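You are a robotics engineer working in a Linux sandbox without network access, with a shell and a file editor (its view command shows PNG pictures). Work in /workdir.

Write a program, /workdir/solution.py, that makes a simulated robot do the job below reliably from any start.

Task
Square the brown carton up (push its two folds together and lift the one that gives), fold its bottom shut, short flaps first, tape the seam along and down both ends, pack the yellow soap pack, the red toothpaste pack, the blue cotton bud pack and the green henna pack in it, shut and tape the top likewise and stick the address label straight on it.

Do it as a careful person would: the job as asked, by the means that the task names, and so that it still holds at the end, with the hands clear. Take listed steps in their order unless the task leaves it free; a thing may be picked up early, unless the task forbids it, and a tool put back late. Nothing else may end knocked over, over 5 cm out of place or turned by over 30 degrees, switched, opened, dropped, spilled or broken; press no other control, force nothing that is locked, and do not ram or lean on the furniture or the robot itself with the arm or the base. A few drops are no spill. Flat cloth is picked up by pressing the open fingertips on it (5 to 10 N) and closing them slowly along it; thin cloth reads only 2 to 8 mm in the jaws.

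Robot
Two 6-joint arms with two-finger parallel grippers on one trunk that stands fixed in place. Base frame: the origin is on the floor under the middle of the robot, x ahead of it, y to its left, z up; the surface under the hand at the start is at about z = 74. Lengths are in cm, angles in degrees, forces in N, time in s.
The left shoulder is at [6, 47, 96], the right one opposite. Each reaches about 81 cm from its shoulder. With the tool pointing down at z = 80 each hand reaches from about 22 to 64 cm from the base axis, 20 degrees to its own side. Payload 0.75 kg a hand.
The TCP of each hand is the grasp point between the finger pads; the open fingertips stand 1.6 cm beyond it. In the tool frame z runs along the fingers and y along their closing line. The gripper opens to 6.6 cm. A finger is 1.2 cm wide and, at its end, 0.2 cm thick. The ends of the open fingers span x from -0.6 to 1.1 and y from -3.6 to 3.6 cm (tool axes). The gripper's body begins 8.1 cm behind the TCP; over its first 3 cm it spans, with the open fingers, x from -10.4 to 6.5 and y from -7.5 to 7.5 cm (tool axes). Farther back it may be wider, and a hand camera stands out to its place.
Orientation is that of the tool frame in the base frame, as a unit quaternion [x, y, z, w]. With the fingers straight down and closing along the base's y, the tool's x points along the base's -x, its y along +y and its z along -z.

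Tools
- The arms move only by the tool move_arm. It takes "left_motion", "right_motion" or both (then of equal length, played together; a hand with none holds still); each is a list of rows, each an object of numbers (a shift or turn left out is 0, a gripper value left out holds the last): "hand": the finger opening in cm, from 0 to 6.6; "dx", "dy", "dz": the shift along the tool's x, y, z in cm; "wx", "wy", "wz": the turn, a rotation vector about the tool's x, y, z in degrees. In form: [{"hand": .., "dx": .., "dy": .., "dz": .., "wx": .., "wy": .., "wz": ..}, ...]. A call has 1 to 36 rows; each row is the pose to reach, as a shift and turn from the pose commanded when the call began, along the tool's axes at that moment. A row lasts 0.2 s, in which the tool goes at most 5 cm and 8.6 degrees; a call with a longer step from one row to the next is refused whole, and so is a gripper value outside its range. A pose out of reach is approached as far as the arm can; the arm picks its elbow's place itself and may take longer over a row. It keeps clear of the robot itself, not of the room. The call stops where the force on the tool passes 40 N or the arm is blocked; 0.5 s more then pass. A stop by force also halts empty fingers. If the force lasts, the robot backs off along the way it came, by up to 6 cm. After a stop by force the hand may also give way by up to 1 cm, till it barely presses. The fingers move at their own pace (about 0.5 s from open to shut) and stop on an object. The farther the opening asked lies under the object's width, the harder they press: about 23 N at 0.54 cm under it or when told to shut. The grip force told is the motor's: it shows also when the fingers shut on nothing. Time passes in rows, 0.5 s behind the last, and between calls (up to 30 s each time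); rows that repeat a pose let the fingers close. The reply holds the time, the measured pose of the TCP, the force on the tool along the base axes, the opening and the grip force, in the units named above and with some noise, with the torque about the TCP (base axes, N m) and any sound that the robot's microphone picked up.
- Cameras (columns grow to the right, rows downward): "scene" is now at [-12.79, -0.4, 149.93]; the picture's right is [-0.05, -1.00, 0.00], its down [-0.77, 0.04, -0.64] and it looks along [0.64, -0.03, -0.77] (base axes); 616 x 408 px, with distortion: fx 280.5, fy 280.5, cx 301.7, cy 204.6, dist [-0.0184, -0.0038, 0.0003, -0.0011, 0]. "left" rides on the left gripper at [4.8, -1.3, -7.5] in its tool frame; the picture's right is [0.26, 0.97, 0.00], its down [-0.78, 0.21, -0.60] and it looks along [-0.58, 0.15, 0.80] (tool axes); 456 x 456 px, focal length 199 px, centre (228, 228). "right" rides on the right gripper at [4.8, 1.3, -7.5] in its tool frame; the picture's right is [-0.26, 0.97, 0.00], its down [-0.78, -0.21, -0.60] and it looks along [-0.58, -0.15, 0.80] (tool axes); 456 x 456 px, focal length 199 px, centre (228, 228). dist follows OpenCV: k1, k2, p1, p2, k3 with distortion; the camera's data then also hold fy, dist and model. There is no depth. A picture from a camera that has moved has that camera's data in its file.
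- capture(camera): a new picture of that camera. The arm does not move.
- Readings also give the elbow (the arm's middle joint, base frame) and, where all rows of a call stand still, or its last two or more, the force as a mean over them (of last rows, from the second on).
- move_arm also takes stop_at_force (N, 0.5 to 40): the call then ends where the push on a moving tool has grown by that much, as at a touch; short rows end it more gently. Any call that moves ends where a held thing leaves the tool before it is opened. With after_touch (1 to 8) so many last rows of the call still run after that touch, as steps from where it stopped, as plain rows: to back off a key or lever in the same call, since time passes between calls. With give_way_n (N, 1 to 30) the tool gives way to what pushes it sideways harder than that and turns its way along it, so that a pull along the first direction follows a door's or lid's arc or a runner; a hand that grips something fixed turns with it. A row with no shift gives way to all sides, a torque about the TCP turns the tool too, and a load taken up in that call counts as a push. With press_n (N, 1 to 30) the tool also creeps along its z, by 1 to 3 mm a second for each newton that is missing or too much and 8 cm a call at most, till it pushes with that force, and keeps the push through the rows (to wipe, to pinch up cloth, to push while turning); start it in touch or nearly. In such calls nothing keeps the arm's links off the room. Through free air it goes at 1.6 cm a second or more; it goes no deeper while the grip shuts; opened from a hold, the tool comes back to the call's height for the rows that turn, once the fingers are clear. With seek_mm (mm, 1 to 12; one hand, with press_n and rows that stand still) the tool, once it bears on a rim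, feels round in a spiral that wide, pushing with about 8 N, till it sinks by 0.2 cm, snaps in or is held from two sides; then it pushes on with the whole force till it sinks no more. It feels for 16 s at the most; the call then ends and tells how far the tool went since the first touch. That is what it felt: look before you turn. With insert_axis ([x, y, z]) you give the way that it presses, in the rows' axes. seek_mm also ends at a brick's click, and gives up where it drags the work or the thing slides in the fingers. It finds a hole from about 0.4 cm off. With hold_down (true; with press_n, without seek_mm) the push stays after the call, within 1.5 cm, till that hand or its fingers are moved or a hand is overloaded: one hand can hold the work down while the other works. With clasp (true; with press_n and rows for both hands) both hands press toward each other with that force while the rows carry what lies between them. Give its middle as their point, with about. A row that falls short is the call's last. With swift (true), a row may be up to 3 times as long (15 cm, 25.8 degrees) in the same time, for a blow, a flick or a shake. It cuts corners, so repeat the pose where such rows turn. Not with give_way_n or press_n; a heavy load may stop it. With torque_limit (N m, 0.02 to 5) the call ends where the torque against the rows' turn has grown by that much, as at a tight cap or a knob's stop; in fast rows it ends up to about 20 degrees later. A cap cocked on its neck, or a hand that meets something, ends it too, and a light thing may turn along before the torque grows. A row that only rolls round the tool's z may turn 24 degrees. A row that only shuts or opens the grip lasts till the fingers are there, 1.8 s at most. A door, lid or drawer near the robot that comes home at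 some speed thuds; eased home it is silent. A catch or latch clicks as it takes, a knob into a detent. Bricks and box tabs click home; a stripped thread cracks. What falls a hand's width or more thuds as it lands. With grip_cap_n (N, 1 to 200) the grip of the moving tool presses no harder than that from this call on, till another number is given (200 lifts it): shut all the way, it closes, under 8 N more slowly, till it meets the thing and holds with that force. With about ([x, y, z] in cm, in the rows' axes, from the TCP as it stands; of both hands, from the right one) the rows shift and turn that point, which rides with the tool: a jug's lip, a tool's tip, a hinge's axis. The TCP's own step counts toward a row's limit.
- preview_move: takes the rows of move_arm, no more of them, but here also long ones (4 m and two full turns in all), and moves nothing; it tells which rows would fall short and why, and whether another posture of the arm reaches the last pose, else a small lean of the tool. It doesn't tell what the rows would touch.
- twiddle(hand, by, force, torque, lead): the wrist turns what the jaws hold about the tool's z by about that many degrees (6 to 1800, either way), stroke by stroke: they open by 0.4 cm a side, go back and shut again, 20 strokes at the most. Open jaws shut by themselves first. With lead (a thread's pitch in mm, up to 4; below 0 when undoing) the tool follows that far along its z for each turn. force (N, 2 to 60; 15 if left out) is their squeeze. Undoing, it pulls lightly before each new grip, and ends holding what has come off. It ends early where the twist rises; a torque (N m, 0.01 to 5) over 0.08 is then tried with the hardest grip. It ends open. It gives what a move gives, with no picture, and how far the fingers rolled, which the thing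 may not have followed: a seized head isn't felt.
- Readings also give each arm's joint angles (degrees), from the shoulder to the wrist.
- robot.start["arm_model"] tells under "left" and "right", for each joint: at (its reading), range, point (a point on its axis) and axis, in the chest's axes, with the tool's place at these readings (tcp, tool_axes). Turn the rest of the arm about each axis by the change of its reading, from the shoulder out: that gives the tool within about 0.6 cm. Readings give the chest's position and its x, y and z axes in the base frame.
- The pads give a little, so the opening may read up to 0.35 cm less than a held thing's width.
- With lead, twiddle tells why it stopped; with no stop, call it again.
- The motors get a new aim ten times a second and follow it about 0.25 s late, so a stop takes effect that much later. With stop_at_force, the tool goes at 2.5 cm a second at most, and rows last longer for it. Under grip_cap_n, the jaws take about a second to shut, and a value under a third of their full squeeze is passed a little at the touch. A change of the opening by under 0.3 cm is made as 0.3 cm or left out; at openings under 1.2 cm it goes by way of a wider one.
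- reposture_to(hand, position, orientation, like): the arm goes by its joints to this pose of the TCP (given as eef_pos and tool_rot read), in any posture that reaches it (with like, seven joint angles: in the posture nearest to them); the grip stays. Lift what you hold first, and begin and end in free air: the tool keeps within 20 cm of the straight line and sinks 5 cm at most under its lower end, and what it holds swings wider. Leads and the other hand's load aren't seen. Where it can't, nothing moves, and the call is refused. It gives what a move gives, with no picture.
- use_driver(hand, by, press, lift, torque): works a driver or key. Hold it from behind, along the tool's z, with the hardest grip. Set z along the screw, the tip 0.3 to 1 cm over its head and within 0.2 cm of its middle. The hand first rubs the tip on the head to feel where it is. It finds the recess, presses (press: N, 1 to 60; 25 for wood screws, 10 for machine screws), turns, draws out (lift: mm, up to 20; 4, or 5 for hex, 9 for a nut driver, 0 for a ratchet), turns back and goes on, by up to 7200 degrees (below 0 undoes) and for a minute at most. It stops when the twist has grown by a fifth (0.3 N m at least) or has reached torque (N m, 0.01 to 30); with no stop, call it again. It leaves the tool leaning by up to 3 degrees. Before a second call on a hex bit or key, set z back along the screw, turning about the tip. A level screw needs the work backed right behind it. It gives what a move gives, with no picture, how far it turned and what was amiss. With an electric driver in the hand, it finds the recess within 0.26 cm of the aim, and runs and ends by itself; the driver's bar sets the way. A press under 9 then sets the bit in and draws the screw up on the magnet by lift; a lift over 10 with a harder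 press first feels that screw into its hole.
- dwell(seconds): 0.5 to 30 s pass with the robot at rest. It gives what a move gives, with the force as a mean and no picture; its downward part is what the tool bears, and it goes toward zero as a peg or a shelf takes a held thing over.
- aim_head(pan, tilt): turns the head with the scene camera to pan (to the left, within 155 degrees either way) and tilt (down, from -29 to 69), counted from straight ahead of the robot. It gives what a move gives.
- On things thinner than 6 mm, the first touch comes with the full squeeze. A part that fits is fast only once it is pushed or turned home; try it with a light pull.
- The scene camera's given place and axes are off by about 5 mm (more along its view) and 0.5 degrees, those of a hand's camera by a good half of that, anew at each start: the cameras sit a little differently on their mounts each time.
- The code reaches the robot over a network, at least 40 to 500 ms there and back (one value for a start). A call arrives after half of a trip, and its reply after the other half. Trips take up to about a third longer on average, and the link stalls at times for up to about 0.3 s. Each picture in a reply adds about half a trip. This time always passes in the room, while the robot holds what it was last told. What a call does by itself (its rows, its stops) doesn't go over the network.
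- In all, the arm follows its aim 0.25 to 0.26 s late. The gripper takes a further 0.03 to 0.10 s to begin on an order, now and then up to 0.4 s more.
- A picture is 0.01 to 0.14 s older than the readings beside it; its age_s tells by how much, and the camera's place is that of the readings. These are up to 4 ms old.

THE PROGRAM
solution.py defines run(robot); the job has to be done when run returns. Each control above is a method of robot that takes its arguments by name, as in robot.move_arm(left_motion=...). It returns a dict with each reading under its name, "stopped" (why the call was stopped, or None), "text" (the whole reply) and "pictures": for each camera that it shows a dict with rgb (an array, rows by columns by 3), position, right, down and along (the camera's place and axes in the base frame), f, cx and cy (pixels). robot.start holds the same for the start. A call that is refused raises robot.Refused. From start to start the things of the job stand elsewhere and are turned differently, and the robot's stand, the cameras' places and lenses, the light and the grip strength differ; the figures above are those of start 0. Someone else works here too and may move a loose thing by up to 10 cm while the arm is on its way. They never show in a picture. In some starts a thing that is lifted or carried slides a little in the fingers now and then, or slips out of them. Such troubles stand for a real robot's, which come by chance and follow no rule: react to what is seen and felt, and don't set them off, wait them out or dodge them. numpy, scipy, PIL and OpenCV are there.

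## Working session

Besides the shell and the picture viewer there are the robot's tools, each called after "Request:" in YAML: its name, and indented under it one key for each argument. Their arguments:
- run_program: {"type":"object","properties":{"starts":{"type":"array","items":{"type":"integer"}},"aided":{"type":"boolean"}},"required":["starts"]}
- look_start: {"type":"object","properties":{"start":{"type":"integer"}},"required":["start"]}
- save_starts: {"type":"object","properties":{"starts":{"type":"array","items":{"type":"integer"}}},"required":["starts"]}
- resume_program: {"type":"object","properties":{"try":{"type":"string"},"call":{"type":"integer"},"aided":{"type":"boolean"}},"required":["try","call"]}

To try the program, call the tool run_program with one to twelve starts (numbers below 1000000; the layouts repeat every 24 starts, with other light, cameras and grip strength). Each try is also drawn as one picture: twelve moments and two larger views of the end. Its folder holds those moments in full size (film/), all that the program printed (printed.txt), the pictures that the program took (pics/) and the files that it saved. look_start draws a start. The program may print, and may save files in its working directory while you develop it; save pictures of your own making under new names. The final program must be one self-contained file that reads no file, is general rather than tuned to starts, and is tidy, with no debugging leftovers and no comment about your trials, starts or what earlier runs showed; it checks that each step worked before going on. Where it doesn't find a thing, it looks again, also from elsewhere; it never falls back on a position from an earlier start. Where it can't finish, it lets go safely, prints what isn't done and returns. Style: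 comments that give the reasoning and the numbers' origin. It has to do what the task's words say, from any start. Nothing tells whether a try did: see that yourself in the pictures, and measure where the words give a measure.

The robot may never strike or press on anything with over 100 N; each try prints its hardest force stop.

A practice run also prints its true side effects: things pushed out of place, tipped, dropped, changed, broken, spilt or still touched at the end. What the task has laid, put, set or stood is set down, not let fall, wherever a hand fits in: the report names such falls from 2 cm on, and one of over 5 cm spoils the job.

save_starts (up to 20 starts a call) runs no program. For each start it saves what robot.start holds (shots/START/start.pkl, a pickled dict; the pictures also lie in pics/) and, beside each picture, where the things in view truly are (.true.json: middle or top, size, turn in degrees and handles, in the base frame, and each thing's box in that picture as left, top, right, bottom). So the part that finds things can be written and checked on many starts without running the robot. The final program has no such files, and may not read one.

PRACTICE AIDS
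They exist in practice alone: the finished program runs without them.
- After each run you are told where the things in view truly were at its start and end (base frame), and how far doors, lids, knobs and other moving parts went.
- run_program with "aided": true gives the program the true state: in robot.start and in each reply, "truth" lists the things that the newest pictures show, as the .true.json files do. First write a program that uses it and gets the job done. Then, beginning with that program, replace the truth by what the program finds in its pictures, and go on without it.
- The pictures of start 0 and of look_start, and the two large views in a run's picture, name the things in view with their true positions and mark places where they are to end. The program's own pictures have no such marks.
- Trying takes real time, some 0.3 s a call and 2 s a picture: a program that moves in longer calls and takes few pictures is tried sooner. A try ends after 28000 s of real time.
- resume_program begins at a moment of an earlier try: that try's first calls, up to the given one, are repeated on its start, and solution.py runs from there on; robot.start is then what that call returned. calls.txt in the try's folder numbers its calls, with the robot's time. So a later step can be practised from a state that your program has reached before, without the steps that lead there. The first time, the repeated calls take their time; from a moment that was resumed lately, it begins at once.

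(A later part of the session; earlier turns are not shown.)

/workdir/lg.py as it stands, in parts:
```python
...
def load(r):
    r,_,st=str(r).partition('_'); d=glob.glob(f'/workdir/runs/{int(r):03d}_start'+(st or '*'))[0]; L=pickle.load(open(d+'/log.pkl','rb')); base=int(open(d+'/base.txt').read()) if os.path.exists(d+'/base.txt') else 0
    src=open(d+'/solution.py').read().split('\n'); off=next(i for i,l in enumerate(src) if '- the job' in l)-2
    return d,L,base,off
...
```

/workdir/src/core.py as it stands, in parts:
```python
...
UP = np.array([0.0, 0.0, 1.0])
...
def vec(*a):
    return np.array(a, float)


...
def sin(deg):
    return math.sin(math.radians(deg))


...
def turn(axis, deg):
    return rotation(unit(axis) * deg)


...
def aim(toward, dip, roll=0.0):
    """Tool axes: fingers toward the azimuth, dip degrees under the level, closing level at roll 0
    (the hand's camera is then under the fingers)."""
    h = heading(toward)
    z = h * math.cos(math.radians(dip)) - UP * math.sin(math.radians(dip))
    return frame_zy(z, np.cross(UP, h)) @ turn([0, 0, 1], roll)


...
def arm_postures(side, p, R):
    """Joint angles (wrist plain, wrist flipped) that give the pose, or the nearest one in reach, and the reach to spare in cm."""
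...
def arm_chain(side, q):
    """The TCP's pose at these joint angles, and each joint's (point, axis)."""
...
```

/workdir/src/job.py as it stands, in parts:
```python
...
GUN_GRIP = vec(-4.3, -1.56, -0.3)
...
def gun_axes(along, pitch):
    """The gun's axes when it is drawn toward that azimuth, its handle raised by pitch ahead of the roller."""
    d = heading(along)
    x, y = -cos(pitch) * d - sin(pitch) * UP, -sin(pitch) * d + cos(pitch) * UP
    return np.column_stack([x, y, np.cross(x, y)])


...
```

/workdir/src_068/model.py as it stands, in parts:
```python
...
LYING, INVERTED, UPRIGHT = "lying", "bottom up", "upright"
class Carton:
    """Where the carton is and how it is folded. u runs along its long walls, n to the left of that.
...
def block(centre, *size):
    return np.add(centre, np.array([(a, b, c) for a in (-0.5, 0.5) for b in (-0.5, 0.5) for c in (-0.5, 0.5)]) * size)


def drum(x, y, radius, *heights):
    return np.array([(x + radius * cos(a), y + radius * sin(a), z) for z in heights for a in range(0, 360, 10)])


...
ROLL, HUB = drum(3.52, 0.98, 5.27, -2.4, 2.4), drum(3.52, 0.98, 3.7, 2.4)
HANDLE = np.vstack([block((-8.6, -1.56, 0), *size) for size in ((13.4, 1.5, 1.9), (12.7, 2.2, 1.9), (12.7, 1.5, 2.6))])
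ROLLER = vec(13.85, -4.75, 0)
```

```bash
cd /workdir && cat src/dev.py st.py lg.py; python3 st.py 73_13 73_18 73_11
```

```text
# ======== development only
import pickle, sys, zlib
np.set_printoptions(precision=1, suppress=True, linewidth=200)
FULL={"soap":"yellow soap pack","toothpaste":"red toothpaste pack","cotton buds":"blue cotton bud pack","henna":"green henna pack"}
def fmt(b): return f"{b.stance[:3]} {b.x:.1f},{b.y:.1f} y{b.yaw:.0f} c{b.corner:.0f} f{'/'.join(f'{a:.0f}' for a in b.flaps)}"
def true_carton(truth,expected):
    T={t['name'][13:]:t for t in truth if t['name'].startswith('brown carton')}
    th=next(((180-T[n]['now'] if n[0]=='b' else T[n]['now']) for n in ('left wall','right wall','back wall') if n in T),None)
    seen=th is not None
    if not seen: th=expected.corner if expected.stance==LYING else 90
    w=vec(cos(th),0,sin(th)); U=vec(1,0,0); V=vec(0,1,0); P=[];Q=[]
    for n,t in T.items():
        k=n.split()
        if k[-1:]!=['flap']: continue
        m={'left':-11*U,'right':11*U,'front':-7.5*w,'back':7.5*w}[k[0]]; e=(4.8 if k[0] in('front','back') else 4.42)*(1 if k[1]=='top' else -1)
        out={'left':vec(-sin(th),0,cos(th)),'right':vec(sin(th),0,-cos(th)),'front':vec(0,0,-1),'back':vec(0,0,1)}[k[0]]
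        ax=np.cross(V*np.sign(e),-out); p=m+e*V+0.175*out
        P+=[p+5*ax,p-5*ax]; Q+=[vec(*t['pivot'])+5*vec(*t['axis']),vec(*t['pivot'])-5*vec(*t['axis'])]
    if '' in T and 'inside' in T:
        c=vec(*T['']['centre']); d=vec(*T['inside']['top'])-c; h=heading(T['']['yaw'])
        if len(P)>=4:
            M=Rot.align_vectors(np.array(Q)-np.mean(Q,0),np.array(P)-np.mean(P,0))[0].as_matrix(); h=h*np.sign(h@M[:,0])
        elif np.cross(h,d)[2]*0+(np.cross(UP,h)@d if d[2]<6 else -np.cross(UP,h)@d)*(1 if d[2]>0 else -1)<0: h=-h
        m=-7.5*w-vec(0,0,.175); P+=[m,m+vec(0,-4.2,7.65)]; Q+=[c,c+d]
        if len(P)<6: P+=[m+8*U,m-8*U]; Q+=[c+8*h,c-8*h]
    if len(P)<4:
        if 'back wall' in T and 'left wall' in T and th<5:
            a,b_=vec(*T['left wall']['centre']),vec(*T['back wall']['centre']); u=unit(level(b_-a)); m=a+3.5*u
            b=Carton(LYING,m[0],m[1],azimuth(u),th); b.tilt=0; b.unseen=''; return b
        return None
    P=np.array(P);Q=np.array(Q); R=Rot.align_vectors(Q-Q.mean(0),P-P.mean(0))[0].as_matrix(); c=Q.mean(0)-R@P.mean(0)
    u,v,n=R.T
    if abs(v[2])<0.5:
        m=c-7.5*R@w; b=Carton(LYING,m[0],m[1],azimuth(u),th); b.tilt=math.degrees(math.acos(min(1,n[2]))); b.unseen='' if seen else 'c'; return b
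    s=1 if wrap(azimuth(u)-expected.yaw)**2<90**2 else -1
    end='top' if v[2]>0 else 'bottom'; L=np.cross(UP,s*u)@n>0
    order=(('left','right') if s>0 else ('right','left'))+(('back','front') if L else ('front','back'))
    fl=[T[f'{o} {end} flap']['now'] if f'{o} {end} flap' in T else e for o,e in zip(order,expected.flaps)]
    a=R@w; k=(azimuth(a)-azimuth(s*u))%180
    b=Carton(UPRIGHT if v[2]>0 else INVERTED,c[0],c[1],expected.yaw+wrap(azimuth(s*u)-expected.yaw),k,fl); b.tilt=math.degrees(math.acos(min(1,abs(v[2])))); b.z=c[2]
    b.unseen=('' if seen else 'c')+''.join(str(i) for i,o in enumerate(order) if f'{o} {end} flap' not in T)
    return b
def true_gun(g,R):
    c=vec(*g['centre']); h=vec(*g['handles'][0])
    G=Rot.align_vectors([unit(c-h),-R[:,1]],[unit([9.4,1.7,0]),[0,1,0]],weights=[100,1])[0].as_matrix()
    return c+G@ROLLER,G
def ang(r): return ' '.join(f"{''.join(w[0] for w in t['name'].split()[2:])}{t['now']:.0f}" for t in sorted(r.get('truth',[]),key=lambda t:t['name']) if 'now' in t and (abs(t['now'])>1) and t['name'].split()[2:] not in (['back','wall'],['right','wall']))
def rel(job,side):
    b=true_carton(job.arms.last['truth'],job.box); d=job.where(side)-b.centre
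    return vec(d@b.u,d@b.n,d[2]-4.8),job.arms.pose(side)[0]-job.arms.cmd[side][0]
class Spy(Eyes):
    def T(s): return {t['name']:t for t in s.arms.robot.truth}
    def off(s,n,r,k=0):
        t=s.T().get(n)
        if r is None: print(f'   {n}: NONE')
        elif t and (np.linalg.norm(r[0]-t['centre'])>1.6 or abs(wrap(r[1]-t['yaw']-k,180))>s.tol or VERB): print(f"   {n[:9]} off {r[0]-t['centre']} {wrap(r[1]-t['yaw']-k,180):.0f}")
        return r
    tol=4
    def calibrate(s,shots,box):
        f=Eyes0.calibrate(s,shots,box); print(f'cal {f:.2f}',end=' '); return f
    def carton(s,expected,*a):
        b=Eyes0.carton(s,expected,*a); t=true_carton(s.T().values(),b) if s.T() else None; o=''
        if t: 
            d=np.r_[b.x-t.x,b.y-t.y]; bad=t.stance!=b.stance or np.abs(d).max()>1.2 or abs(b.yaw-t.yaw)>2.5 or abs(b.corner-t.corner)>4 or (b.stance!=LYING and np.abs(np.minimum(b.flaps,92)-np.minimum(t.flaps,92)).max()>12) or t.tilt>2.5
            o=f' TRUE {fmt(t)} t{t.tilt:.0f}' if bad else f' {d}'
        if not QUIET or 'TRUE' in o: print('  ',fmt(b)+o)
        return b
    def still_there(s,box):
        r=Eyes0.still_there(s,box); t=true_carton(s.T().values(),box) if s.T() else None
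        if t and r!=t.near(box,1.5,4): print('   still_there',r,'TRUE',fmt(t))
        return r
    def pack(s,name,near=None): s.tol=4 if near else 16; return s.off(FULL[name],Eyes0.pack(s,name,near))
    def gun(s,near=None): s.tol=3; return s.off('red tape gun',Eyes0.gun(s,near))
    def label(s,near=None): s.tol=3; return s.off('address label',Eyes0.label(s,near),90)
    def taped(s,box):
        r=Eyes0.taped(s,box)
        if min(box.flaps[2:])>80:
            v=s.latest; w=np.array([box.top-(LENGTH/2+CARD)*box.u-d*UP for d in np.arange(0.5,7,.5)])
            print('tail',''.join('#' if a>.5 else '.' for a in sample(v.evidence(tape=1,yellow=1),v.pixels(w[:,None]+np.arange(-1,1.1,.5)[:,None]*box.n)).mean(1)),int(r),end=' ')
        return r
    def label_on(s,box):
        r=Eyes0.label_on(s,box)
        if r and not hasattr(s,'told'): s.told=1; print('label',np.round([(r[0]-box.top)@box.u,(r[0]-box.top)@box.n,r[1]-box.yaw],1))
        return r
    def held_gun(s,*a):
        r=Eyes0.held_gun(s,*a)
        if r is None: print('   gun not in hand',s.count)
        elif VERB: print('   roller',r[0],s.count)
        return r
Eyes0=Eyes; Eyes=Spy
class Log:
    def __init__(s,robot): s.r=robot; s.start=robot.start; s.Refused=robot.Refused; s.log=[]; s.job=None; s.memo=None; s.truth=[]
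    def __getattr__(s,n):
        f=getattr(s.r,n)
        def g(**k):
            before=dict(s.job.arms.cmd) if s.job else None
            r=f(**k); s.truth=r.get('truth',[])
            e={a:b for a,b in r.items() if a not in('pictures','text')}
            fr=sys._getframe(1); st=[]
            while fr: st.append((fr.f_code.co_name,fr.f_lineno)); fr=fr.f_back
            e.update(bias=dict(s.job.arms.bias) if s.job else None,offset=dict(s.job.arms.offset) if s.job else None,error=getattr(s.job.eyes,'error',None) if s.job else None,white=dict(getattr(s.job.eyes,'white',{})) if s.job else None,call=n,args=k,cmd0=before,memo=s.memo,stack=st[:9]); s.memo=None
            if n=='capture':
                e['pic']=dict(r['pictures'][k['camera']]); e['cmd0']=before
                if not FAKE: e['pic']['rgb']=cv2.imencode('.png',e['pic']['rgb'])[1].tobytes()
                fr=sys._getframe(1)
                while fr:
                    if 'expected' in fr.f_locals and fr.f_locals['expected'] is not None: b=fr.f_locals['expected']; e['expected']=(b.stance,b.x,b.y,b.yaw,b.corner,b.flaps); break
                    fr=fr.f_back
            if r.get('heard') and VERB: print(f"{BASE+len(s.log)+1}:"+''.join(w.strip()[0] for w in str(r['heard']).split(',')),end=' ')
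            s.log.append(e)
            return r
        return g
QUIET=True; FAKE=False; VERB=False; BASE=0; FIRST=0; LAST=99; STATE=None
def enc(v):
    if isinstance(v,Carton): return ('C',v.stance,float(v.x),float(v.y),float(v.yaw),float(v.corner),tuple(map(float,v.flaps)))
    if isinstance(v,np.ndarray): return ('B',v.shape,zlib.compress(np.packbits(v).tobytes())) if v.dtype==bool else ('A',v.tolist())
    if isinstance(v,dict): return ('D',{k:enc(x) for k,x in v.items()})
    if isinstance(v,(tuple,list)): return ('T',[enc(x) for x in v])
    return ('V',v.item() if isinstance(v,np.generic) else v)
def dec(v):
    if v[0]=='B': return np.unpackbits(np.frombuffer(zlib.decompress(v[2]),np.uint8))[:v[1][0]*v[1][1]].reshape(v[1])>0
    return Carton(*v[1:]) if v[0]=='C' else np.array(v[1]) if v[0]=='A' else {k:dec(x) for k,x in v[1].items()} if v[0]=='D' else tuple(dec(x) for x in v[1]) if v[0]=='T' else v[1]
def run(robot):
    L=Log(robot)
    if STATE: Eyes.__init__=lambda s,arms: setattr(s,'arms',arms)
    job=Job(L); L.job=job
    if STATE:
        S=dec(STATE); job.arms.cmd=S.pop('cmd'); job.arms.sent=dict(job.arms.cmd); job.arms.__dict__.update(S.pop('arms',{})); job.eyes.__dict__.update(S.pop('eyes')); job.__dict__.update(S); open('base.txt','w').write(str(BASE))
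    try:
        for i,(name,f) in enumerate(job.steps()):
            if i<FIRST: continue
            if i>FIRST or i==0:
                if i:
                    S={k:v for k,v in job.__dict__.items() if k not in('robot','arms','eyes')}; S['cmd']=job.arms.cmd; S['arms']={k:getattr(job.arms,k) for k in('sent','bias','drag','offset')}
                    S['eyes']={k:v for k,v in job.eyes.__dict__.items() if k not in ('arms','latest')}
                    L.memo=(i,enc(S)); job.arms.last=L.dwell(seconds=0.5)
            if i>LAST: break
            if STATE and i==FIRST: job.look()
            print(f"#{i}@{BASE+len(L.log)}",end=' ')
            f()
        print('DONE')
    except Trouble as t: print('FAILED',str(t)[:200])
    except Exception as t:
        import traceback; print(''.join(traceback.format_tb(t.__traceback__)[-2:]),repr(t)[:300])
    finally:
        if not FAKE: pickle.dump(L.log,open('log.pkl','wb'))
#!/usr/bin/env python3
"""st.py RUN... : the stops"""
from lg import *
for r in sys.argv[1:]:
    d,L,base,off=load(r)
    for k,e in enumerate(L):
        why=e.get('stopped') or next((a for a in e if 'out of reach' in a),None)
        if why and 'left the tool' not in why:
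            s='left' if 'left hand' in why else 'right'; st=[f"{n[:9]}:{l-off}" for n,l in e['stack'] if n not in('g','play','go','call')][:2]
            print(r,base+k+1,*st,why[8:48],len(e['args'].get(s+'_motion',[])),'q',np.round(np.delete(e[s+'_joint angles'],2)),'F',np.array(e[s+'_force']),'before',np.array(next(x for x in L[k-1::-1] if s+'_force' in x)[s+'_force']))
#!/usr/bin/env python3
"""lg.py RUN from to : list calls"""
import sys,pickle,glob,os,numpy as np
from scipy.spatial.transform import Rotation as Rot
np.set_printoptions(precision=1,suppress=True,linewidth=220)
def load(r):
    r,_,st=str(r).partition('_'); d=glob.glob(f'/workdir/runs/{int(r):03d}_start'+(st or '*'))[0]; L=pickle.load(open(d+'/log.pkl','rb')); base=int(open(d+'/base.txt').read()) if os.path.exists(d+'/base.txt') else 0
    src=open(d+'/solution.py').read().split('\n'); off=next(i for i,l in enumerate(src) if '- the job' in l)-2
    return d,L,base,off
_G={}; exec(open('/workdir/src/core.py').read(),_G)
def tpose(e,s):
    p=np.array(e[s+'_eef_pos']); R=Rot.from_quat(e[s+'_tool_rot']).as_matrix()
    if not e.get('offset'): return p,R
    return _G['arm_chain'](s,_G['posture'](s,p,R,near=np.delete(e[s+'_joint angles'],2),margin=-20)+e['offset'][s])[:2]
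def ang(r): return ' '.join(f"{''.join(w[0] for w in t['name'].split()[2:])}{t['now']:.0f}" for t in sorted(r.get('truth',[]),key=lambda t:t['name']) if 'now' in t and (abs(t['now'])>3) and t['name'].split()[2:] not in (['back','wall'],['right','wall']))
if __name__=='__main__':
    d,L,base,off=load(sys.argv[1]); a,b=int(sys.argv[2]),int(sys.argv[3]); sides=sys.argv[4] if len(sys.argv)>4 else ''
    for k,e in enumerate(L):
        n=base+k+1
        if not a<=n<=b: continue
        nm,l=next(((n_,l) for n_,l in e['stack'] if n_ not in('g','play','go','travel','repost','park','settle','T','picture','shot','call','wait','jaws','view')),('?',0))
        o=f"{n} {nm[:8]}:{l-off} "+(e['args']['camera'] if e['call']=='capture' else '' if e['call']=='move_arm' else e['call'][:6])
        if e.get('stopped'): o+=' STOP '+e['stopped'][15:60]
        if e.get('heard'): o+=' '+str(e['heard'])[:12]
        nxt=L[k+1]['cmd0'] if k+1<len(L) else None
        for s in('left','right'):
            if s+'_eef_pos' in e and (s+'_motion' in e['args'] or s[0] in sides):
                p,R=tpose(e,s); o+=f" {s[0]}{p+R@[.25,0,1.6]}"+(f"e{p-nxt[s][0]}" if nxt else '')+f"o{e[s+'_opening']:.1f}"
        T={t['name']:t for t in e.get('truth',[])}; c=T.get('brown carton')
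        if c: o+=f" C{c['centre']}y{c['yaw']:.0f}t{c.get('tilt')}"
        if 'a' in sides: o+=' '+ang(e)
        for key in sys.argv[5:]:
            for nme,t in T.items():
                if key in nme: o+=f" {key}{t['centre']}y{t.get('yaw')}t{t.get('tilt')}"
        print(o)
73_13 175 put_gun_b:571 step:664 nd out of reach, approached as far as th 8 q [  20.   -9.  157. -175.   19.   -4.] F [-0.5  1.3  4.6] before [0.5 1.9 0.7]
73_13 176 withdraw:158 attempts:145 nd out of reach, approached as far as th 16 q [  19.   -9.  157. -176.   21.   -2.] F [-7.3 -0.9  1.2] before [-0.5  1.3  4.6]
73_18 387 travel:-641 travel:71 in row 8 (right hand): the arm was block 8 q [ 75. -27. 116. -37.  55.  14.] F [-0.9 -5.5 -9.9] before [-0.3  4.  -7.1]
73_18 392 travel:-641 travel:71 in row 2 (right hand): the force on the  19 q [ 74. -27. 118. -38.  54.  12.] F [-0.9 -2.9 -9.6] before [ 5.6 36.9  1.9]
```

```bash
cd /workdir && cat runs/073_start13/printed.txt | cut -c1-600; python3 lg.py 73_13 132 176 r gun | cut -c1-220
```

```text
#0@0 cal 0.90 #1@44 #2@95 #3@110 #4@122 taping: right hand out of reach, approached as far as the arm can
FAILED the right hand can't reach [ 38. -37.  91.]
132 hold_fla:509  l[34.2 -7.5 91.7]e[ 0.6 -1.1  3.3]o5.0 r[ 40.3 -46.1 102.2]e[-0.1 -0.1 -0.2]o0.0 C[35.3, -17.5, 86.4]y-32t90
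133 gun:-54 scene C[35.3, -17.5, 86.4]y-32t90
134 approach:118  r[ 44.6 -40.5  92.4]e[0.3 0.3 0.3]o6.0 C[35.3, -17.5, 86.4]y-32t90 gun[42.1, -34.1, 77.7]y14.0t0
135 approach:118 repost r[ 40.  -36.3  87.1]e[ 0.1  0.3 -0.2]o6.0 C[35.3, -17.5, 86.4]y-32t90 gun[42.1, -34.1, 77.7]y14.0t0
136 gun:-54 right C[35.3, -17.5, 86.4]y-32t90 gun[42.1, -34.1, 77.7]y14.0t0
137 approach:121  r[ 39.4 -36.4  80.7]e[0.1 0.2 0.4]o6.0 C[35.3, -17.5, 86.4]y-32t90 gun[42.1, -34.1, 77.7]y14.0t0
138 gun:-54 right C[35.3, -17.5, 86.4]y-32t90 gun[42.1, -34.1, 77.7]y14.0t0
139 approach:124  r[ 39.3 -36.5  79.6]e[0.1 0.2 0.2]o6.0 C[35.3, -17.5, 86.4]y-32t90 gun[42.1, -34.1, 77.7]y14.0t0
140 approach:125  r[ 39.3 -37.   79.3]e[ 0.1 -0.2 -0.1]o6.0 C[35.3, -17.5, 86.4]y-32t90 gun[42.1, -34.1, 77.7]y14.0t0
141 approach:125  r[ 39.1 -36.8  79.2]e[-0.2  0.  -0.2]o6.0 C[35.3, -17.5, 86.4]y-32t90 gun[42.1, -34.1, 77.7]y14.0t0
142 take_gun:530  r[ 39.4 -36.7  76.4]e[0.2 0.1 0.1]o6.0 C[35.3, -17.5, 86.4]y-32t90 gun[42.1, -34.1, 77.7]y14.0t0
143 take_gun:531  r[ 39.5 -36.6  76.4]e[0.3 0.2 0. ]o2.2 C[35.3, -17.5, 86.4]y-32t90 gun[42.1, -34.0, 77.7]y14.0t0
144 take_gun:536  r[ 38.7 -36.8  79.8]e[-0.5 -0.  -0.6]o2.2 C[35.3, -17.5, 86.4]y-32t90 gun[41.4, -34.2, 80.4]y14.0t11
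145 take_gun:537  r[ 38.5 -39.   86.1]e[-0.7  1.3 -0.6]o2.3 C[35.3, -17.5, 86.4]y-32t90 gun[41.2, -36.1, 86.1]y15.0t18
146 take_gun:537 repost r[ 38.5 -36.3  90.7]e[-0.6  0.4 -0.7]o2.2 C[35.3, -17.5, 86.4]y-32t90 gun[41.3, -33.5, 91.1]y16.0t13
147 held_gun:-43 right C[35.3, -17.5, 86.4]y-32t90 gun[41.3, -33.5, 91.1]y16.0t13
148 lay_stri:637 repost r[ 42.3 -36.5  93.5]e[-0.1 -0.2  0. ]o2.2 C[35.3, -17.5, 86.4]y-32t90 gun[45.6, -34.4, 94.2]y4.0t15
149 lay_stri:637  r[ 55.3 -20.2 113.7]e[ 0.4 -0.7 -0.7]o2.2 C[35.3, -17.5, 86.4]y-32t90 gun[56.3, -21.9, 110.9]y-88.0t88
150 tape_far:594  r[ 58.5 -21.8 107.5]e[ 0.2 -0.1  0. ]o2.2 C[35.3, -17.5, 86.4]y-32t90 gun[59.1, -22.9, 104.4]y148.0t90
151 held_gun:-43 right C[35.3, -17.5, 86.4]y-32t90 gun[59.1, -22.9, 104.4]y148.0t90
152 tape_far:599  r[ 60.2 -22.9 100.1]e[ 0.  -0.1 -0.2]o2.2 C[35.3, -17.5, 86.4]y-32t90 gun[60.4, -23.7, 96.8]y148.0t90
153 tape_far:602  r[ 57.9 -20.6 101.8]e[ 1.9 -2.5 -1. ]o2.3 C[35.3, -17.5, 86.4]y-32t90 gun[58.3, -21.7, 98.4]y150.0t89
154 tape_far:603  rip, rip r[ 57.2 -20.4 106.6]e[ 1.8 -2.6 -1.1]o2.3 C[35.3, -17.5, 86.4]y-32t90 gun[57.7, -21.6, 103.3]y152.0t89
155 lay_stri:639  r[ 53.5 -18.2 109.7]e[ 0.4  0.2 -0.8]o2.2 C[35.3, -17.5, 86.4]y-32t90 gun[54.3, -19.6, 106.5]y154.0t89
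156 lay_stri:640  rip, rip, ri r[ 38.5  -8.8 110. ]e[0.1 0.1 0.9]o2.2 C[35.3, -17.5, 86.4]y-32t90 gun[39.9, -10.7, 107.2]y-31.0t90
157 lay_stri:641  l[38.7  4.  94.6]e[ 0.6 -0.2 -0.1]o5.0 r[ 38.5  -8.8 110. ]e[0.  0.1 0.9]o2.2 C[35.3, -17.5, 86.4]y-32t90 gun[39.9, -10.7, 107.2]y-30.0t90
158 lay_stri:642  l[47.8 -4.9 95.4]e[0.6 0.2 0.5]o0.0 r[ 38.5  -8.8 110. ]e[-0.   0.1  0.9]o2.2 C[35.3, -17.5, 86.4]y-32t90 gun[39.9, -10.7, 107.2]y-30.0t90
159 lay_stri:643  l[44.8 -8.8 91.7]e[ 0.1 -1.   2.7]o0.0 r[ 38.4  -8.8 110. ]e[-0.   0.1  0.9]o2.2 C[35.3, -17.5, 86.4]y-32t90 gun[39.8, -10.7, 107.2]y-30.0t90
160 held_gun:-43 right C[35.3, -17.5, 86.4]y-32t90 gun[39.8, -10.7, 107.2]y-30.0t90
161 lay_stri:645  rip, rip, ri r[ 20.7   2.3 104.1]e[0.2 0.  0.8]o2.3 C[35.3, -17.5, 86.4]y-32t90 gun[23.1, -0.5, 104.2]y-32.0t90
162 lay_stri:646  l[ 42.9 -11.8  91.7]e[ 0.5 -1.2  4.4]o0.0 r[ 20.7   2.3 104.2]e[0.2 0.1 0.8]o2.3 C[35.3, -17.5, 86.4]y-32t90 gun[23.1, -0.5, 104.2]y-32.0t91
163 held_gun:-43 right C[35.3, -17.5, 86.4]y-32t90 gun[23.1, -0.5, 104.2]y-32.0t91
164 tape_nea:617  r[ 17.1   3.9 104. ]e[-0.2 -0.  -0.3]o2.2 C[35.3, -17.5, 86.4]y-32t90 gun[19.5, 1.0, 103.9]y-33.0t90
165 held_gun:-43 right C[35.3, -17.5, 86.4]y-32t90 gun[19.5, 1.0, 103.9]y-33.0t90
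166 tape_nea:620  r[16.9  4.6 99.7]e[-0.1  0.1 -0.2]o2.2 C[35.3, -17.5, 86.4]y-32t90 gun[19.4, 1.7, 99.9]y-33.0t90
167 tape_nea:622  rip, rip r[18.7  3.6 96.7]e[-2.2  0.9  0.2]o2.3 C[35.3, -17.5, 86.4]y-32t90 gun[21.0, 0.7, 96.7]y-35.0t90
168 lay_stri:650  r[ 20.    2.4 103.6]e[-0.5  0.1 -1. ]o2.3 C[35.3, -17.5, 86.4]y-32t90 gun[22.0, -0.1, 101.7]y-34.0t89
169 step:661  snap r[ 20.7   1.8 115.7]e[-0.4 -0.2 -0. ]o2.3 C[35.3, -17.5, 86.4]y-32t90 gun[22.5, -0.6, 113.7]y-33.0t89
170 step:662  l[47.2 -5.1 97.9]e[ 0.  -0.1 -0.7]o0.0 r[ 20.7   1.8 115.7]e[-0.4 -0.2 -0. ]o2.3 C[35.3, -17.5, 86.4]y-32t90 gun[22.6, -0.6, 113.7]y-33.0t89
171 step:663  l[ 40.5  45.8 102.3]e[ 0.1 -0.2 -0.1]o0.0 r[ 20.7   1.9 115.7]e[-0.3 -0.1 -0. ]o2.3 C[35.3, -17.5, 86.4]y-32t90 gun[22.6, -0.5, 113.7]y-33.0t89
172 put_gun_:564  r[ 26.4 -15.7 120.4]e[-0.4  0.2  0.1]o2.3 C[35.3, -17.5, 86.4]y-32t90 gun[28.4, -18.0, 118.1]y-32.0t90
173 put_gun_:567  r[ 39.  -36.9  89.8]e[-0.1 -0.   0.1]o2.2 C[35.3, -17.5, 86.4]y-32t90 gun[42.1, -34.4, 90.7]y11.0t3
174 held_gun:-43 right C[35.3, -17.5, 86.4]y-32t90 gun[42.0, -34.4, 90.6]y11.0t3
175 put_gun_:571  r[ 38.8 -36.8  88.4]e[0. 0. 0.]o2.2 C[35.3, -17.5, 86.4]y-32t90 gun[41.9, -34.3, 89.3]y12.0t1
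176 withdraw:158  r[ 39.2 -36.8  88.8]e[0. 0. 0.]o2.2 C[35.3, -17.5, 86.4]y-32t90 gun[42.3, -34.4, 89.9]y11.0t1
```

```bash
cd /workdir && cat runs/073_start18/printed.txt | cut -c1-900; python3 lg.py 73_18 376 392 r gun | cut -c1-240; ls runs/073_start18 runs/073_start18/film; python3 - <<'P'
from lg import *
d,L,base,off=load('73_18')
for k in range(383,392):
    e=L[k]
    print(k+1,e['call'],e.get('stopped'),e.get('right_elbow'),e.get('right_joint angles'),[n for n,l in e['stack']][:7])
P
```

```text
#0@0 cal 0.84 #1@44 #2@93 #3@108    bot 39.8,-11.3 y-34 c90 f105/105/0/0 TRUE bot 38.4,-11.7 y-34 c90 f104/104/0/1 t0
#4@120    bot 39.9,-11.2 y-32 c89 f95/95/52/56 TRUE bot 38.5,-11.4 y-33 c90 f104/104/54/54 t0
   bot 39.9,-11.4 y-33 c89 f90/90/90/90 TRUE bot 38.5,-11.5 y-33 c89 f90/108/90/91 t0
tail ############# 1 #5@179 #6@195 #7@300    upr 38.5,-11.8 y-31 c92 f0/2/-42/-51 TRUE upr 37.2,-12.0 y-31 c91 f0/0/-42/-50 t0
taping: stopped in row 8 (right hand): the arm was blocked (upper arm on something outside); the commanded pose is now the measured one
FAILED stopped in row 2 (right hand): the force on the tool passed its limit at 40 N (the readings are from after the stop); the commanded pose is now the measured one
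376 tape_nea:617  r[15.6  2.7 96.9]e[-0.2  0.2 -0. ]o2.2 C[33.4, -19.1, 79.0]y148t90 gun[16.9, -0.4, 97.0]y-32.0t91
377 held_gun:-43 right C[33.4, -19.1, 79.0]y148t90 gun[16.9, -0.4, 97.0]y-32.0t91
378 tape_nea:620  r[15.1  2.9 92.6]e[-0.3 -0.1 -0. ]o2.2 C[33.4, -19.1, 79.0]y148t90 gun[16.4, -0.1, 92.9]y-31.0t91
379 tape_nea:622  rip, rip, sn r[16.5  2.2 89.3]e[-2.7  1.   0.1]o2.2 C[33.4, -19.2, 79.0]y148t90 gun[17.8, -0.8, 89.6]y-31.0t90
380 lay_stri:650  rip r[18.5  0.9 96.6]e[-0.3  0.  -0.6]o2.2 C[33.4, -19.2, 79.0]y148t90 gun[19.5, -1.9, 94.9]y-30.0t91
381 step:661  snap r[ 19.    0.8 107.6]e[-0.3  0.2 -0.7]o2.2 C[33.4, -19.2, 79.0]y148t90 gun[19.9, -2.0, 105.9]y-30.0t90
382 step:662  l[45.3 -5.1 90. ]e[-0.1  0.2 -1.1]o0.0 r[ 19.1   0.7 107.8]e[-0.3  0.2 -0.6]o2.2 C[33.4, -19.2, 79.0]y148t90 gun[19.9, -2.0, 106.0]y-30.0t91
383 step:663  l[ 55.8   3.3 101.4]e[-0.1  0.3 -1. ]o0.0 r[ 19.    0.7 107.9]e[-0.3  0.2 -0.5]o2.2 C[33.4, -19.2, 79.0]y148t90 gun[19.9, -2.0, 106.1]y-30.0t91
384 step:663 repost r[ 19.1   0.7 108. ]e[-0.3  0.2 -0.4]o2.2 C[33.4, -19.2, 79.0]y148t90 gun[19.9, -2.0, 106.2]y-30.0t91
385 step:663 repost r[ 19.1   0.7 108. ]e[-0.3  0.2 -0.3]o2.2 C[33.4, -19.2, 79.0]y148t90 gun[19.9, -2.0, 106.2]y-30.0t91
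386 step:663  l[ 39.7  45.9 102.2]e[-0.7 -0.1 -0.2]o0.0 r[ 19.1   0.7 108.1]e[-0.3  0.2 -0.3]o2.2 C[33.4, -19.2, 79.0]y148t90 gun[19.9, -2.0, 106.3]y-30.0t91
387 put_gun_:564  STOP 8 (right hand): the arm was blocked (upper ar r[ 24.8 -16.1 112.1]e[0. 0. 0.]o2.2 C[33.4, -19.2, 79.0]y148t90 gun[25.5, -18.8, 110.0]y-31.0t90
388 withdraw:158  r[ 24.9 -16.1 112.3]e[0.  0.  0.2]o2.2 C[33.4, -19.2, 79.0]y148t90 gun[25.5, -18.7, 110.2]y-30.0t90
389 withdraw:160  l[ 39.6  45.7 102.3]e[-0.  -0.1  0.1]o0.0 r[ 24.9 -15.8 113.3]e[0.1 0.2 0.9]o2.2 C[33.4, -19.2, 79.0]y148t90 gun[25.5, -18.4, 111.1]y-27.0t92
390 withdraw:169  l[ 40.9  45.9 103.2]e[ 0.4 -0.1  0.7]o0.0 r[ 24.9 -15.8 113.4]e[0.1 0.3 1.1]o2.2 C[33.4, -19.2, 79.0]y148t90 gun[25.5, -18.4, 111.2]y-27.0t92
391 put_gun_:564  r[ 25.1 -16.  112.6]e[-0.4  1.2 -0.2]o2.2 C[33.4, -19.2, 79.0]y148t90 gun[25.8, -18.6, 110.6]y-28.0t91
392 put_gun_:567  STOP 2 (right hand): the force on the tool passed  r[ 25.  -16.2 111.4]o2.2 C[33.4, -19.2, 79.0]y148t90 gun[25.8, -18.9, 109.4]y-31.0t89
runs/073_start18:
calls.txt
film
film.png
log.pkl
pics
printed.txt
solution.py

runs/073_start18/film:
00_0s.png
01_65s.png
02_102s.png
03_177s.png
04_297s.png
05_406s.png
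06_504s.png
07_576s.png
08_633s.png
09_703s.png
10_771s.png
11_874s.png
384 reposture_to None [5.68, -38.68, 125.41] [92.2, 4.6, 0.0, 93.9, -53.8, 61.8, 37.3] ['call', 'repost', 'travel', 'travel', 'park', 'step', 'attempts']
385 reposture_to None [5.68, -38.68, 125.41] [92.2, 4.6, 0.0, 93.8, -53.8, 61.8, 37.3] ['call', 'repost', 'travel', 'travel', 'park', 'step', 'attempts']
386 move_arm None [5.68, -38.68, 125.41] [92.2, 4.5, 0.0, 93.8, -53.8, 61.8, 37.3] ['call', 'play', 'travel', 'travel', 'park', 'step', 'attempts']
387 move_arm stopped in row 8 (right hand): the arm was blocked (upper arm on something outside); the commanded pose is now the measured one [3.71, -55.22, 125.4] [74.7, -27.4, 0.0, 116.4, -36.8, 55.2, 14.4] ['call', 'play', 'travel', 'travel', 'put_gun_back', 'step', 'attempts']
388 move_arm None [3.71, -55.3, 125.4] [74.6, -27.5, 0.0, 116.2, -36.7, 55.1, 14.8] ['call', 'play', 'go', 'withdraw', 'attempts', 'tape', 'run']
389 move_arm None [3.71, -55.3, 125.4] [74.6, -27.6, 0.0, 115.0, -36.6, 55.2, 15.6] ['call', 'play', 'go', 'withdraw', 'attempts', 'tape', 'run']
390 move_arm None [3.7, -55.3, 125.32] [74.6, -27.6, 0.0, 114.8, -36.6, 55.2, 15.6] ['call', 'play', 'travel', 'withdraw', 'attempts', 'tape', 'run']
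391 move_arm None [3.7, -55.3, 125.32] [74.4, -27.6, 0.0, 116.3, -37.5, 54.2, 13.0] ['call', 'play', 'travel', 'travel', 'put_gun_back', 'withdraw', 'attempts']
392 move_arm stopped in row 2 (right hand): the force on the tool passed its limit at 40 N (the readings are from after the stop); the commanded pose is now the measured one [3.69, -55.19, 125.38] [74.3, -27.4, 0.0, 117.9, -37.7, 53.8, 12.2] ['call', 'play', 'travel', 'travel', 'put_gun_back', 'withdraw', 'attempts']
```

View /workdir/runs/073_start18/film/11_874s.png

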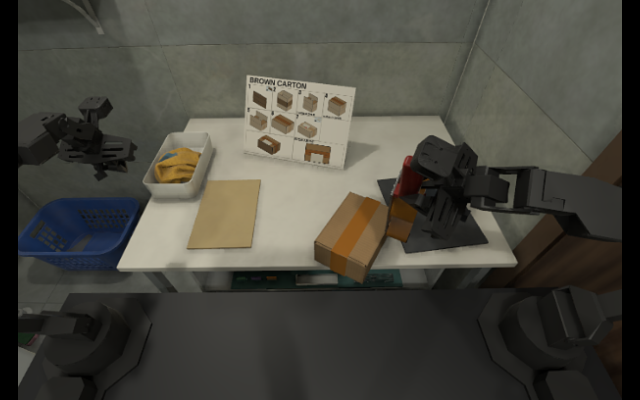

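```bash
cd /workdir && python3 - <<'P'
from lg import *
import glob
for r in ['73_0','73_10','73_11','73_12','73_13','73_14','73_17','73_18','73_19']:
    d,L,base,off=load(r)
    E=np.array([e['right_elbow']+[e['right_joint angles'][1],k+1] for k,e in enumerate(L) if 'right_elbow' in e])
    F=np.array([e['left_elbow']+[e['left_joint angles'][1],k+1] for k,e in enumerate(L) if 'left_elbow' in e])
    i=np.argsort(E[:,1])[:3]; j=np.argsort(-F[:,1])[:2]; m=np.argsort(E[:,0])[:2]
    print(r,'R miny',*E[i],'| R minx',*E[m],'| L maxy',*F[j])
P
```

```text
73_0 R miny [  4.2 -53.1 125.9 -23.2 397. ] [ -4.2 -51.7 124.5 -32.7 123. ] [  5.2 -49.7 126.5 -16.5 169. ] | R minx [ -5.7 -46.9 124.3 -33.7 430. ] [ -5.3 -46.1 124.4 -33.  422. ] | L maxy [  1.6  47.1 126.3 -19.5  20. ] [  1.9  47.1 126.3 -18.9 444. ]
73_10 R miny [  3.2 -55.7 125.2 -28.6 383. ] [  3.3 -54.3 125.6 -26.  169. ] [ -3.9 -50.8 124.7 -31.5 123. ] | R minx [ -3.9 -50.8 124.7 -31.5 123. ] [ -3.5 -50.1 124.9 -30.4 323. ] | L maxy [  2.   47.1 126.3 -18.7 430. ] [  1.3  47.1 126.2 -20.   36. ]
73_11 R miny [  4.1 -54.2 125.7 -25.4 407. ] [ -3.6 -53.2 124.4 -33.2 150. ] [  4.7 -51.2 126.3 -19.5 190. ] | R minx [ -3.6 -53.2 124.4 -33.2 150. ] [ -3.6 -50.2 124.9 -30.5 347. ] | L maxy [  1.8  47.2 126.3 -19.2 413. ] [  1.8  47.2 126.3 -19.2 412. ]
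73_12 R miny [ 24.9 -54.8 118.7  30.7 412. ] [ 24.9 -54.7 118.8  30.5 411. ] [ 24.7 -54.5 119.   30.  410. ] | R minx [ -4.1 -51.8 124.5 -32.7 119. ] [ -2.8 -50.3 125.1 -29.2 320. ] | L maxy [  1.5  47.2 126.2 -19.8  20. ] [  1.2  47.2 126.2 -20.2  44. ]
73_13 R miny [ -4.2 -51.8 124.4 -32.8 123. ] [  1.5 -49.7 126.1 -21.2 128. ] [  5.3 -49.6 126.5 -16.3 172. ] | R minx [ -4.2 -51.8 124.4 -32.8 123. ] [  1.5 -49.7 126.1 -21.2 128. ] | L maxy [  1.6  47.2 126.3 -19.5  31. ] [  1.6  47.2 126.3 -19.6  36. ]
73_14 R miny [  4.4 -52.6 126.  -22.1 402. ] [ -4.4 -51.3 124.4 -32.9 123. ] [ 25.  -50.8 119.6  28.2 431. ] | R minx [ -4.4 -51.3 124.4 -32.9 123. ] [ -3.7 -50.2 124.8 -30.8 340. ] | L maxy [  2.   47.3 126.3 -18.8 401. ] [  1.8  47.3 126.3 -19.1 411. ]
73_17 R miny [  3.7 -55.  125.4 -27.  389. ] [  3.9 -53.9 125.7 -25.  166. ] [ -3.6 -50.6 124.8 -30.8 121. ] | R minx [ -3.6 -50.6 124.8 -30.8 121. ] [ -2.7 -49.9 125.2 -28.7 329. ] | L maxy [  1.6  47.3 126.3 -19.5 279. ] [  2.2  47.2 126.3 -18.4 175. ]
73_18 R miny [  3.7 -55.3 125.4 -27.6 389. ] [  3.7 -55.3 125.3 -27.6 391. ] [  3.7 -55.3 125.3 -27.6 390. ] | R minx [ -4.1 -51.7 124.5 -32.5 121. ] [ -3.4 -49.6 125.  -29.7 327. ] | L maxy [  1.6  47.2 126.3 -19.6  72. ] [  1.7  47.2 126.3 -19.3 391. ]
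73_19 R miny [  3.8 -54.4 125.6 -25.9 385. ] [  4.5 -51.5 126.2 -20.2 170. ] [ -4.4 -51.1 124.5 -32.7 123. ] | R minx [ -4.4 -51.1 124.5 -32.7 123. ] [ -3.5 -50.  124.9 -30.2 325. ] | L maxy [ 10.9  52.9 125.6   3.3   1. ] [  1.3  47.2 126.2 -20.1  20. ]
```

```bash
cd /workdir && cat > el.py <<'P'
#!/usr/bin/env python3
"""el.py RUN_START...: how far out the upper arm's corner and the wrist swing"""
from lg import *
G={}; exec(open('/workdir/src/core.py').read(),G)
import math
def rows_of(L,k,s):
    e=L[k]; prev=next((x for x in L[k-1::-1] if s+'_eef_pos' in x),None) if k else None
    if prev is None: return
    p0=np.array(prev[s+'_eef_pos']); R0=Rot.from_quat(prev[s+'_tool_rot']).as_matrix(); q=np.delete(prev[s+'_joint angles'],2)
    for r in e['args'].get(s+'_motion',[]):
        p=p0+R0@[r['dx'],r['dy'],r['dz']]; R=R0@Rot.from_rotvec([r['wx'],r['wy'],r['wz']],degrees=True).as_matrix()
        try: q=G['posture'](s,p,R,near=q,margin=-30)
        except Exception: continue
        yield q,p,R
    if s+'_joint angles' in e: yield np.delete(e[s+'_joint angles'],2),np.array(e[s+'_eef_pos']),Rot.from_quat(e[s+'_tool_rot']).as_matrix()
if __name__=='__main__':
  for r in sys.argv[1:]:
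    d,L,base,off=load(r); out={}
    for k,e in enumerate(L):
        for s,sg in(('left',1),('right',-1)):
            for q,p,R in rows_of(L,k,s):
                h=G['heading'](-sg*q[0]); c=G['SHOULDER'][s]+30*h*math.sin(math.radians(q[1])); w=p-20*R[:,2]
                nm=next((f'{n[:10]}:{l-off}' for n,l in e['stack'] if n not in('g','play','go','travel','repost','park','settle','call','wait','jaws')),'?')
                for tag,v in(('corner',sg*c[1]-52.5),('wrist',sg*w[1]-54),('back',-c[0]-13),('tcp',sg*p[1]-50)):
                    if v>0: out[s[0],tag,nm]=max(out.get((s[0],tag,nm),0),v)
    print(r,' '.join(f'{s}.{t}@{n}+{v:.1f}' for (s,t,n),v in out.items()))
P
python3 -W ignore el.py 73_0 73_10 73_12 73_13 73_17 73_18 73_19; python3 - <<'P'
import json,glob
for i in range(20):
    f=glob.glob(f'/workdir/shots/{i}/pics/*scene.true.json')[0]; T=json.load(open(f))
    T=T if isinstance(T,list) else T.get('things',T)
    if i==18: print([ (t['name'],t.get('centre'),t.get('size')) for t in T if 'carton ' not in t['name']])
    o=[]
    for t in T:
        if t['name'] in('red tape gun','address label','brown carton'): o.append(f"{t['name'].split()[-1]} {t['centre'][:2]} {t['yaw']:.0f}")
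    print(i,*o)
P
```

```text
73_0 r.corner@fold_long_:456+1.2 r.corner@fold_long_:457+0.8 r.corner@step:499+0.0 r.corner@take_gun:537+0.2 r.corner@put_gun_ba:564+5.8 r.corner@put_gun_ba:567+5.6
73_10 r.corner@fold_long_:456+0.2 r.corner@put_gun_ba:564+8.4 r.corner@put_gun_ba:567+7.7
73_12 r.corner@fold_long_:456+1.6 r.corner@fold_long_:457+1.2 r.corner@step:499+0.3 r.corner@step:500+0.2 r.corner@put_gun_ba:564+4.7 r.corner@put_gun_ba:567+4.6 r.tcp@put_gun_ba:577+3.7 r.tcp@take_label:792+1.0 r.tcp@take_label:793+1.2 r.tcp@take_label:799+2.1 r.corner@take_label:799+0.3 r.corner@take_label:800+0.4 r.tcp@take_label:800+1.8 r.tcp@take_label:801+1.5 r.tcp@take_label:802+1.3 r.tcp@take_label:803+1.4 r.tcp@step:819+1.0
73_13 r.corner@fold_long_:456+1.5 r.corner@fold_long_:457+1.1 r.corner@step:499+0.3 r.corner@put_gun_ba:564+3.2 r.corner@put_gun_ba:567+2.6
73_17 r.corner@fold_long_:456+0.1 r.corner@put_gun_ba:564+7.7 r.corner@put_gun_ba:567+7.3
73_18 r.corner@fold_long_:456+1.3 r.corner@fold_long_:457+0.8 r.corner@put_gun_ba:564+8.8 r.corner@put_gun_ba:567+8.1 r.tcp@put_gun_ba:577+1.2 r.corner@step:499+0.1 r.corner@step:500+0.1 r.corner@withdraw:158+8.5 r.corner@withdraw:160+7.9 r.corner@withdraw:169+7.9
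73_19 l.wrist@survey:201+20.5 l.tcp@survey:201+24.3 r.corner@fold_long_:456+0.5 r.corner@fold_long_:457+0.2 r.corner@put_gun_ba:564+7.1 r.corner@put_gun_ba:567+6.3 r.tcp@put_gun_ba:577+2.0
0 carton [39.5, 2.9] -87 label [41.5, -48.3] -94
1 carton [45.1, 6.3] -80 label [53.6, -48.1] -96
2 carton [42.7, 1.5] -90 label [47.3, -48.0] -90
3 carton [43.7, 5.0] -81 label [55.0, -48.0] -93 gun [52.1, -34.0] -3
4 label [56.2, -45.8] -82 gun [50.7, -32.6] 8
5 carton [45.8, 5.7] -76 label [55.3, -46.7] -85
6 carton [42.7, 2.2] -83 label [46.1, -46.7] -90
7 label [48.2, -48.1] -88 gun [44.1, -34.4] 2
8 carton [46.0, 2.0] -93 label [46.4, -48.4] -90
9 carton [44.8, 6.8] -91 label [52.7, -47.1] -99
10 carton [43.6, 6.1] -76 label [53.3, -45.7] -92
11 carton [37.0, 5.7] -87 label [44.4, -47.0] -92
12 carton [38.3, 0.5] -63 label [47.4, -50.4] -86
13 carton [41.3, 5.4] -84 label [48.9, -46.7] -76
14 carton [48.6, 6.9] -88 label [54.8, -47.4] -83
15 carton [41.4, 1.0] -99 label [47.2, -48.6] -95
16 carton [48.8, 4.1] -100 label [57.4, -49.4] -93
17 carton [37.0, 6.1] -97 label [43.9, -46.1] -94
[('brown carton', [47.6, 5.7, 74.2], [22.0, 9.6, 0.4]), ('yellow soap pack', [42.6, 25.5, 76.4], [8.5, 5.2, 3.2]), ('red toothpaste pack', [44.8, 34.5, 76.4], [13.5, 3.8, 3.2]), ('blue cotton bud pack', [60.0, 34.7, 76.6], [8.0, 5.0, 3.6]), ('green henna pack', [57.6, 25.7, 76.5], [10.0, 5.0, 3.4]), ('address label', [55.3, -45.7, 82.3], [7.6, 11.4, 0.0]), ('beige parts board', [51.1, 29.6, 74.4], [20.0, 30.0, 0.8])]
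18 carton [47.6, 5.7] -100 label [55.3, -45.7] -83
19 label [52.3, -48.0] -90
```

```bash
cd /workdir && cat > exp/wp.py <<'P'
exec(open('/workdir/src/core.py').read()); exec(open('/workdir/src/model.py').read()); exec(open('/workdir/src/job.py').read())
np.set_printoptions(precision=1,suppress=True,linewidth=200)
GIH=aim(0,38,180).T; RL=GIH@(ROLLER-GUN_GRIP)
PTS=np.vstack([ROLL[::3],HANDLE[::3],drum(13.85,-4.75,1.5,-2.9,2.9)[::9],block((12,0,0),6,12,5.8)])
def wg(pt,axes):
    R=axes@GIH.T; return pt-R@RL,R
def gunpts(p,R): return p+R@RL+(PTS-ROLLER)@(R@GIH).T
def dist(P,box):
    d=np.abs((P-box.centre)@np.array([box.u,box.n,UP]).T); d[:,2]=P[:,2]-box.top[2]; d-=[11.4,7.9,0]
    return np.linalg.norm(np.maximum(d,0),axis=1).min()
def test(wp):
    worst=[99,99,99,99]
    for st in (INVERTED,UPRIGHT):
      for x,y,yaw in ((39,-11,-32),(37.2,-12,-31),(41.5,-11.5,-34),(38,-13,-36),(40,-9,-27)):
        box=Carton(st,x,y,yaw)
        for c,gy in ((vec(42,-34,77.7),8),(vec(52,-34,77.7),-3),(vec(45,-32,77.7),-12),(vec(54,-33,77.7),8),(vec(39,-35,77.7),0)):
            ax=turn(UP,gy); poses=[wg(box.top-17*box.u+8*UP,gun_axes(box.yaw+180,60))]+wp(box)+[wg(c+ax@ROLLER+13*UP,ax)]
            q=[arm_postures('right',*p)[0][0] for p in poses]
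            for a,b in zip(q,q[1:]):
                for k in np.linspace(0,1,12):
                    qq=a+k*(b-a); p,R,_=arm_chain('right',qq); P=gunpts(p,R)
                    cy=-47+30*sin(qq[1])*sin(qq[0])
                    worst=np.minimum(worst,[cy+55,dist(P,box),P[:,2].min()-82.3,qq[4]])
    return worst
print('direct',test(lambda b:[]))
for up in (12,16):
  for n in (-12,-6,0):
    for u in (-4,2,8):
      for pitch in (65,80):
        print(up,n,u,pitch,test(lambda b:[wg(b.top+up*UP+n*b.n+u*b.u,gun_axes(b.yaw+180,pitch))]))
P
python3 -W ignore exp/wp.py
```

```text
direct [ 3.4  0.7  5.5 12.6]
12 -12 -4 65 [-3.9  2.3  5.5 12.6]
12 -12 -4 80 [-2.6  2.3  4.7 12.6]
12 -12 2 65 [-3.5  2.3  5.5 12.6]
12 -12 2 80 [-0.   2.3  3.6 12.6]
12 -12 8 65 [-1.5  2.3  5.5 12.6]
12 -12 8 80 [ 3.1  2.3  2.7 12.6]
12 -6 -4 65 [ 1.4  2.   5.5 12.6]
12 -6 -4 80 [ 1.9  2.3  4.5 12.6]
12 -6 2 65 [ 1.3  2.3  5.5 12.6]
12 -6 2 80 [ 3.3  2.3  3.7 12.6]
12 -6 8 65 [ 2.5  2.3  5.5 12.6]
12 -6 8 80 [ 3.4  2.3  3.  12.6]
12 0 -4 65 [ 3.4  1.8  5.5 12.6]
12 0 -4 80 [ 3.4  2.3  4.7 12.6]
12 0 2 65 [ 3.4  2.3  5.5 12.6]
12 0 2 80 [ 3.4  2.3  4.  12.6]
12 0 8 65 [ 3.4  2.3  5.5 12.6]
12 0 8 80 [ 3.4  2.3  3.6 12.6]
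16 -12 -4 65 [-3.4  2.3  5.5 12.6]
16 -12 -4 80 [-2.   2.3  5.5 12.6]
16 -12 2 65 [-3.   2.3  5.5 12.6]
16 -12 2 80 [ 0.5  2.3  5.5 12.6]
16 -12 8 65 [-1.1  2.3  5.5 12.6]
16 -12 8 80 [ 3.3  2.3  5.1 12.6]
16 -6 -4 65 [ 1.9  2.2  5.5 12.6]
16 -6 -4 80 [ 2.5  2.3  5.5 12.6]
16 -6 2 65 [ 1.8  2.3  5.5 12.6]
16 -6 2 80 [ 3.4  2.3  5.5 12.6]
16 -6 8 65 [ 2.8  2.3  5.5 12.6]
16 -6 8 80 [ 3.4  2.3  5.5 12.6]
16 0 -4 65 [ 3.4  2.2  5.5 12.6]
16 0 -4 80 [ 3.4  2.3  5.5 12.6]
16 0 2 65 [ 3.4  2.3  5.5 12.6]
16 0 2 80 [ 3.4  2.3  5.5 12.6]
16 0 8 65 [ 3.4  2.3  5.5 12.6]
16 0 8 80 [ 3.4  2.3  5.5 12.6]
```

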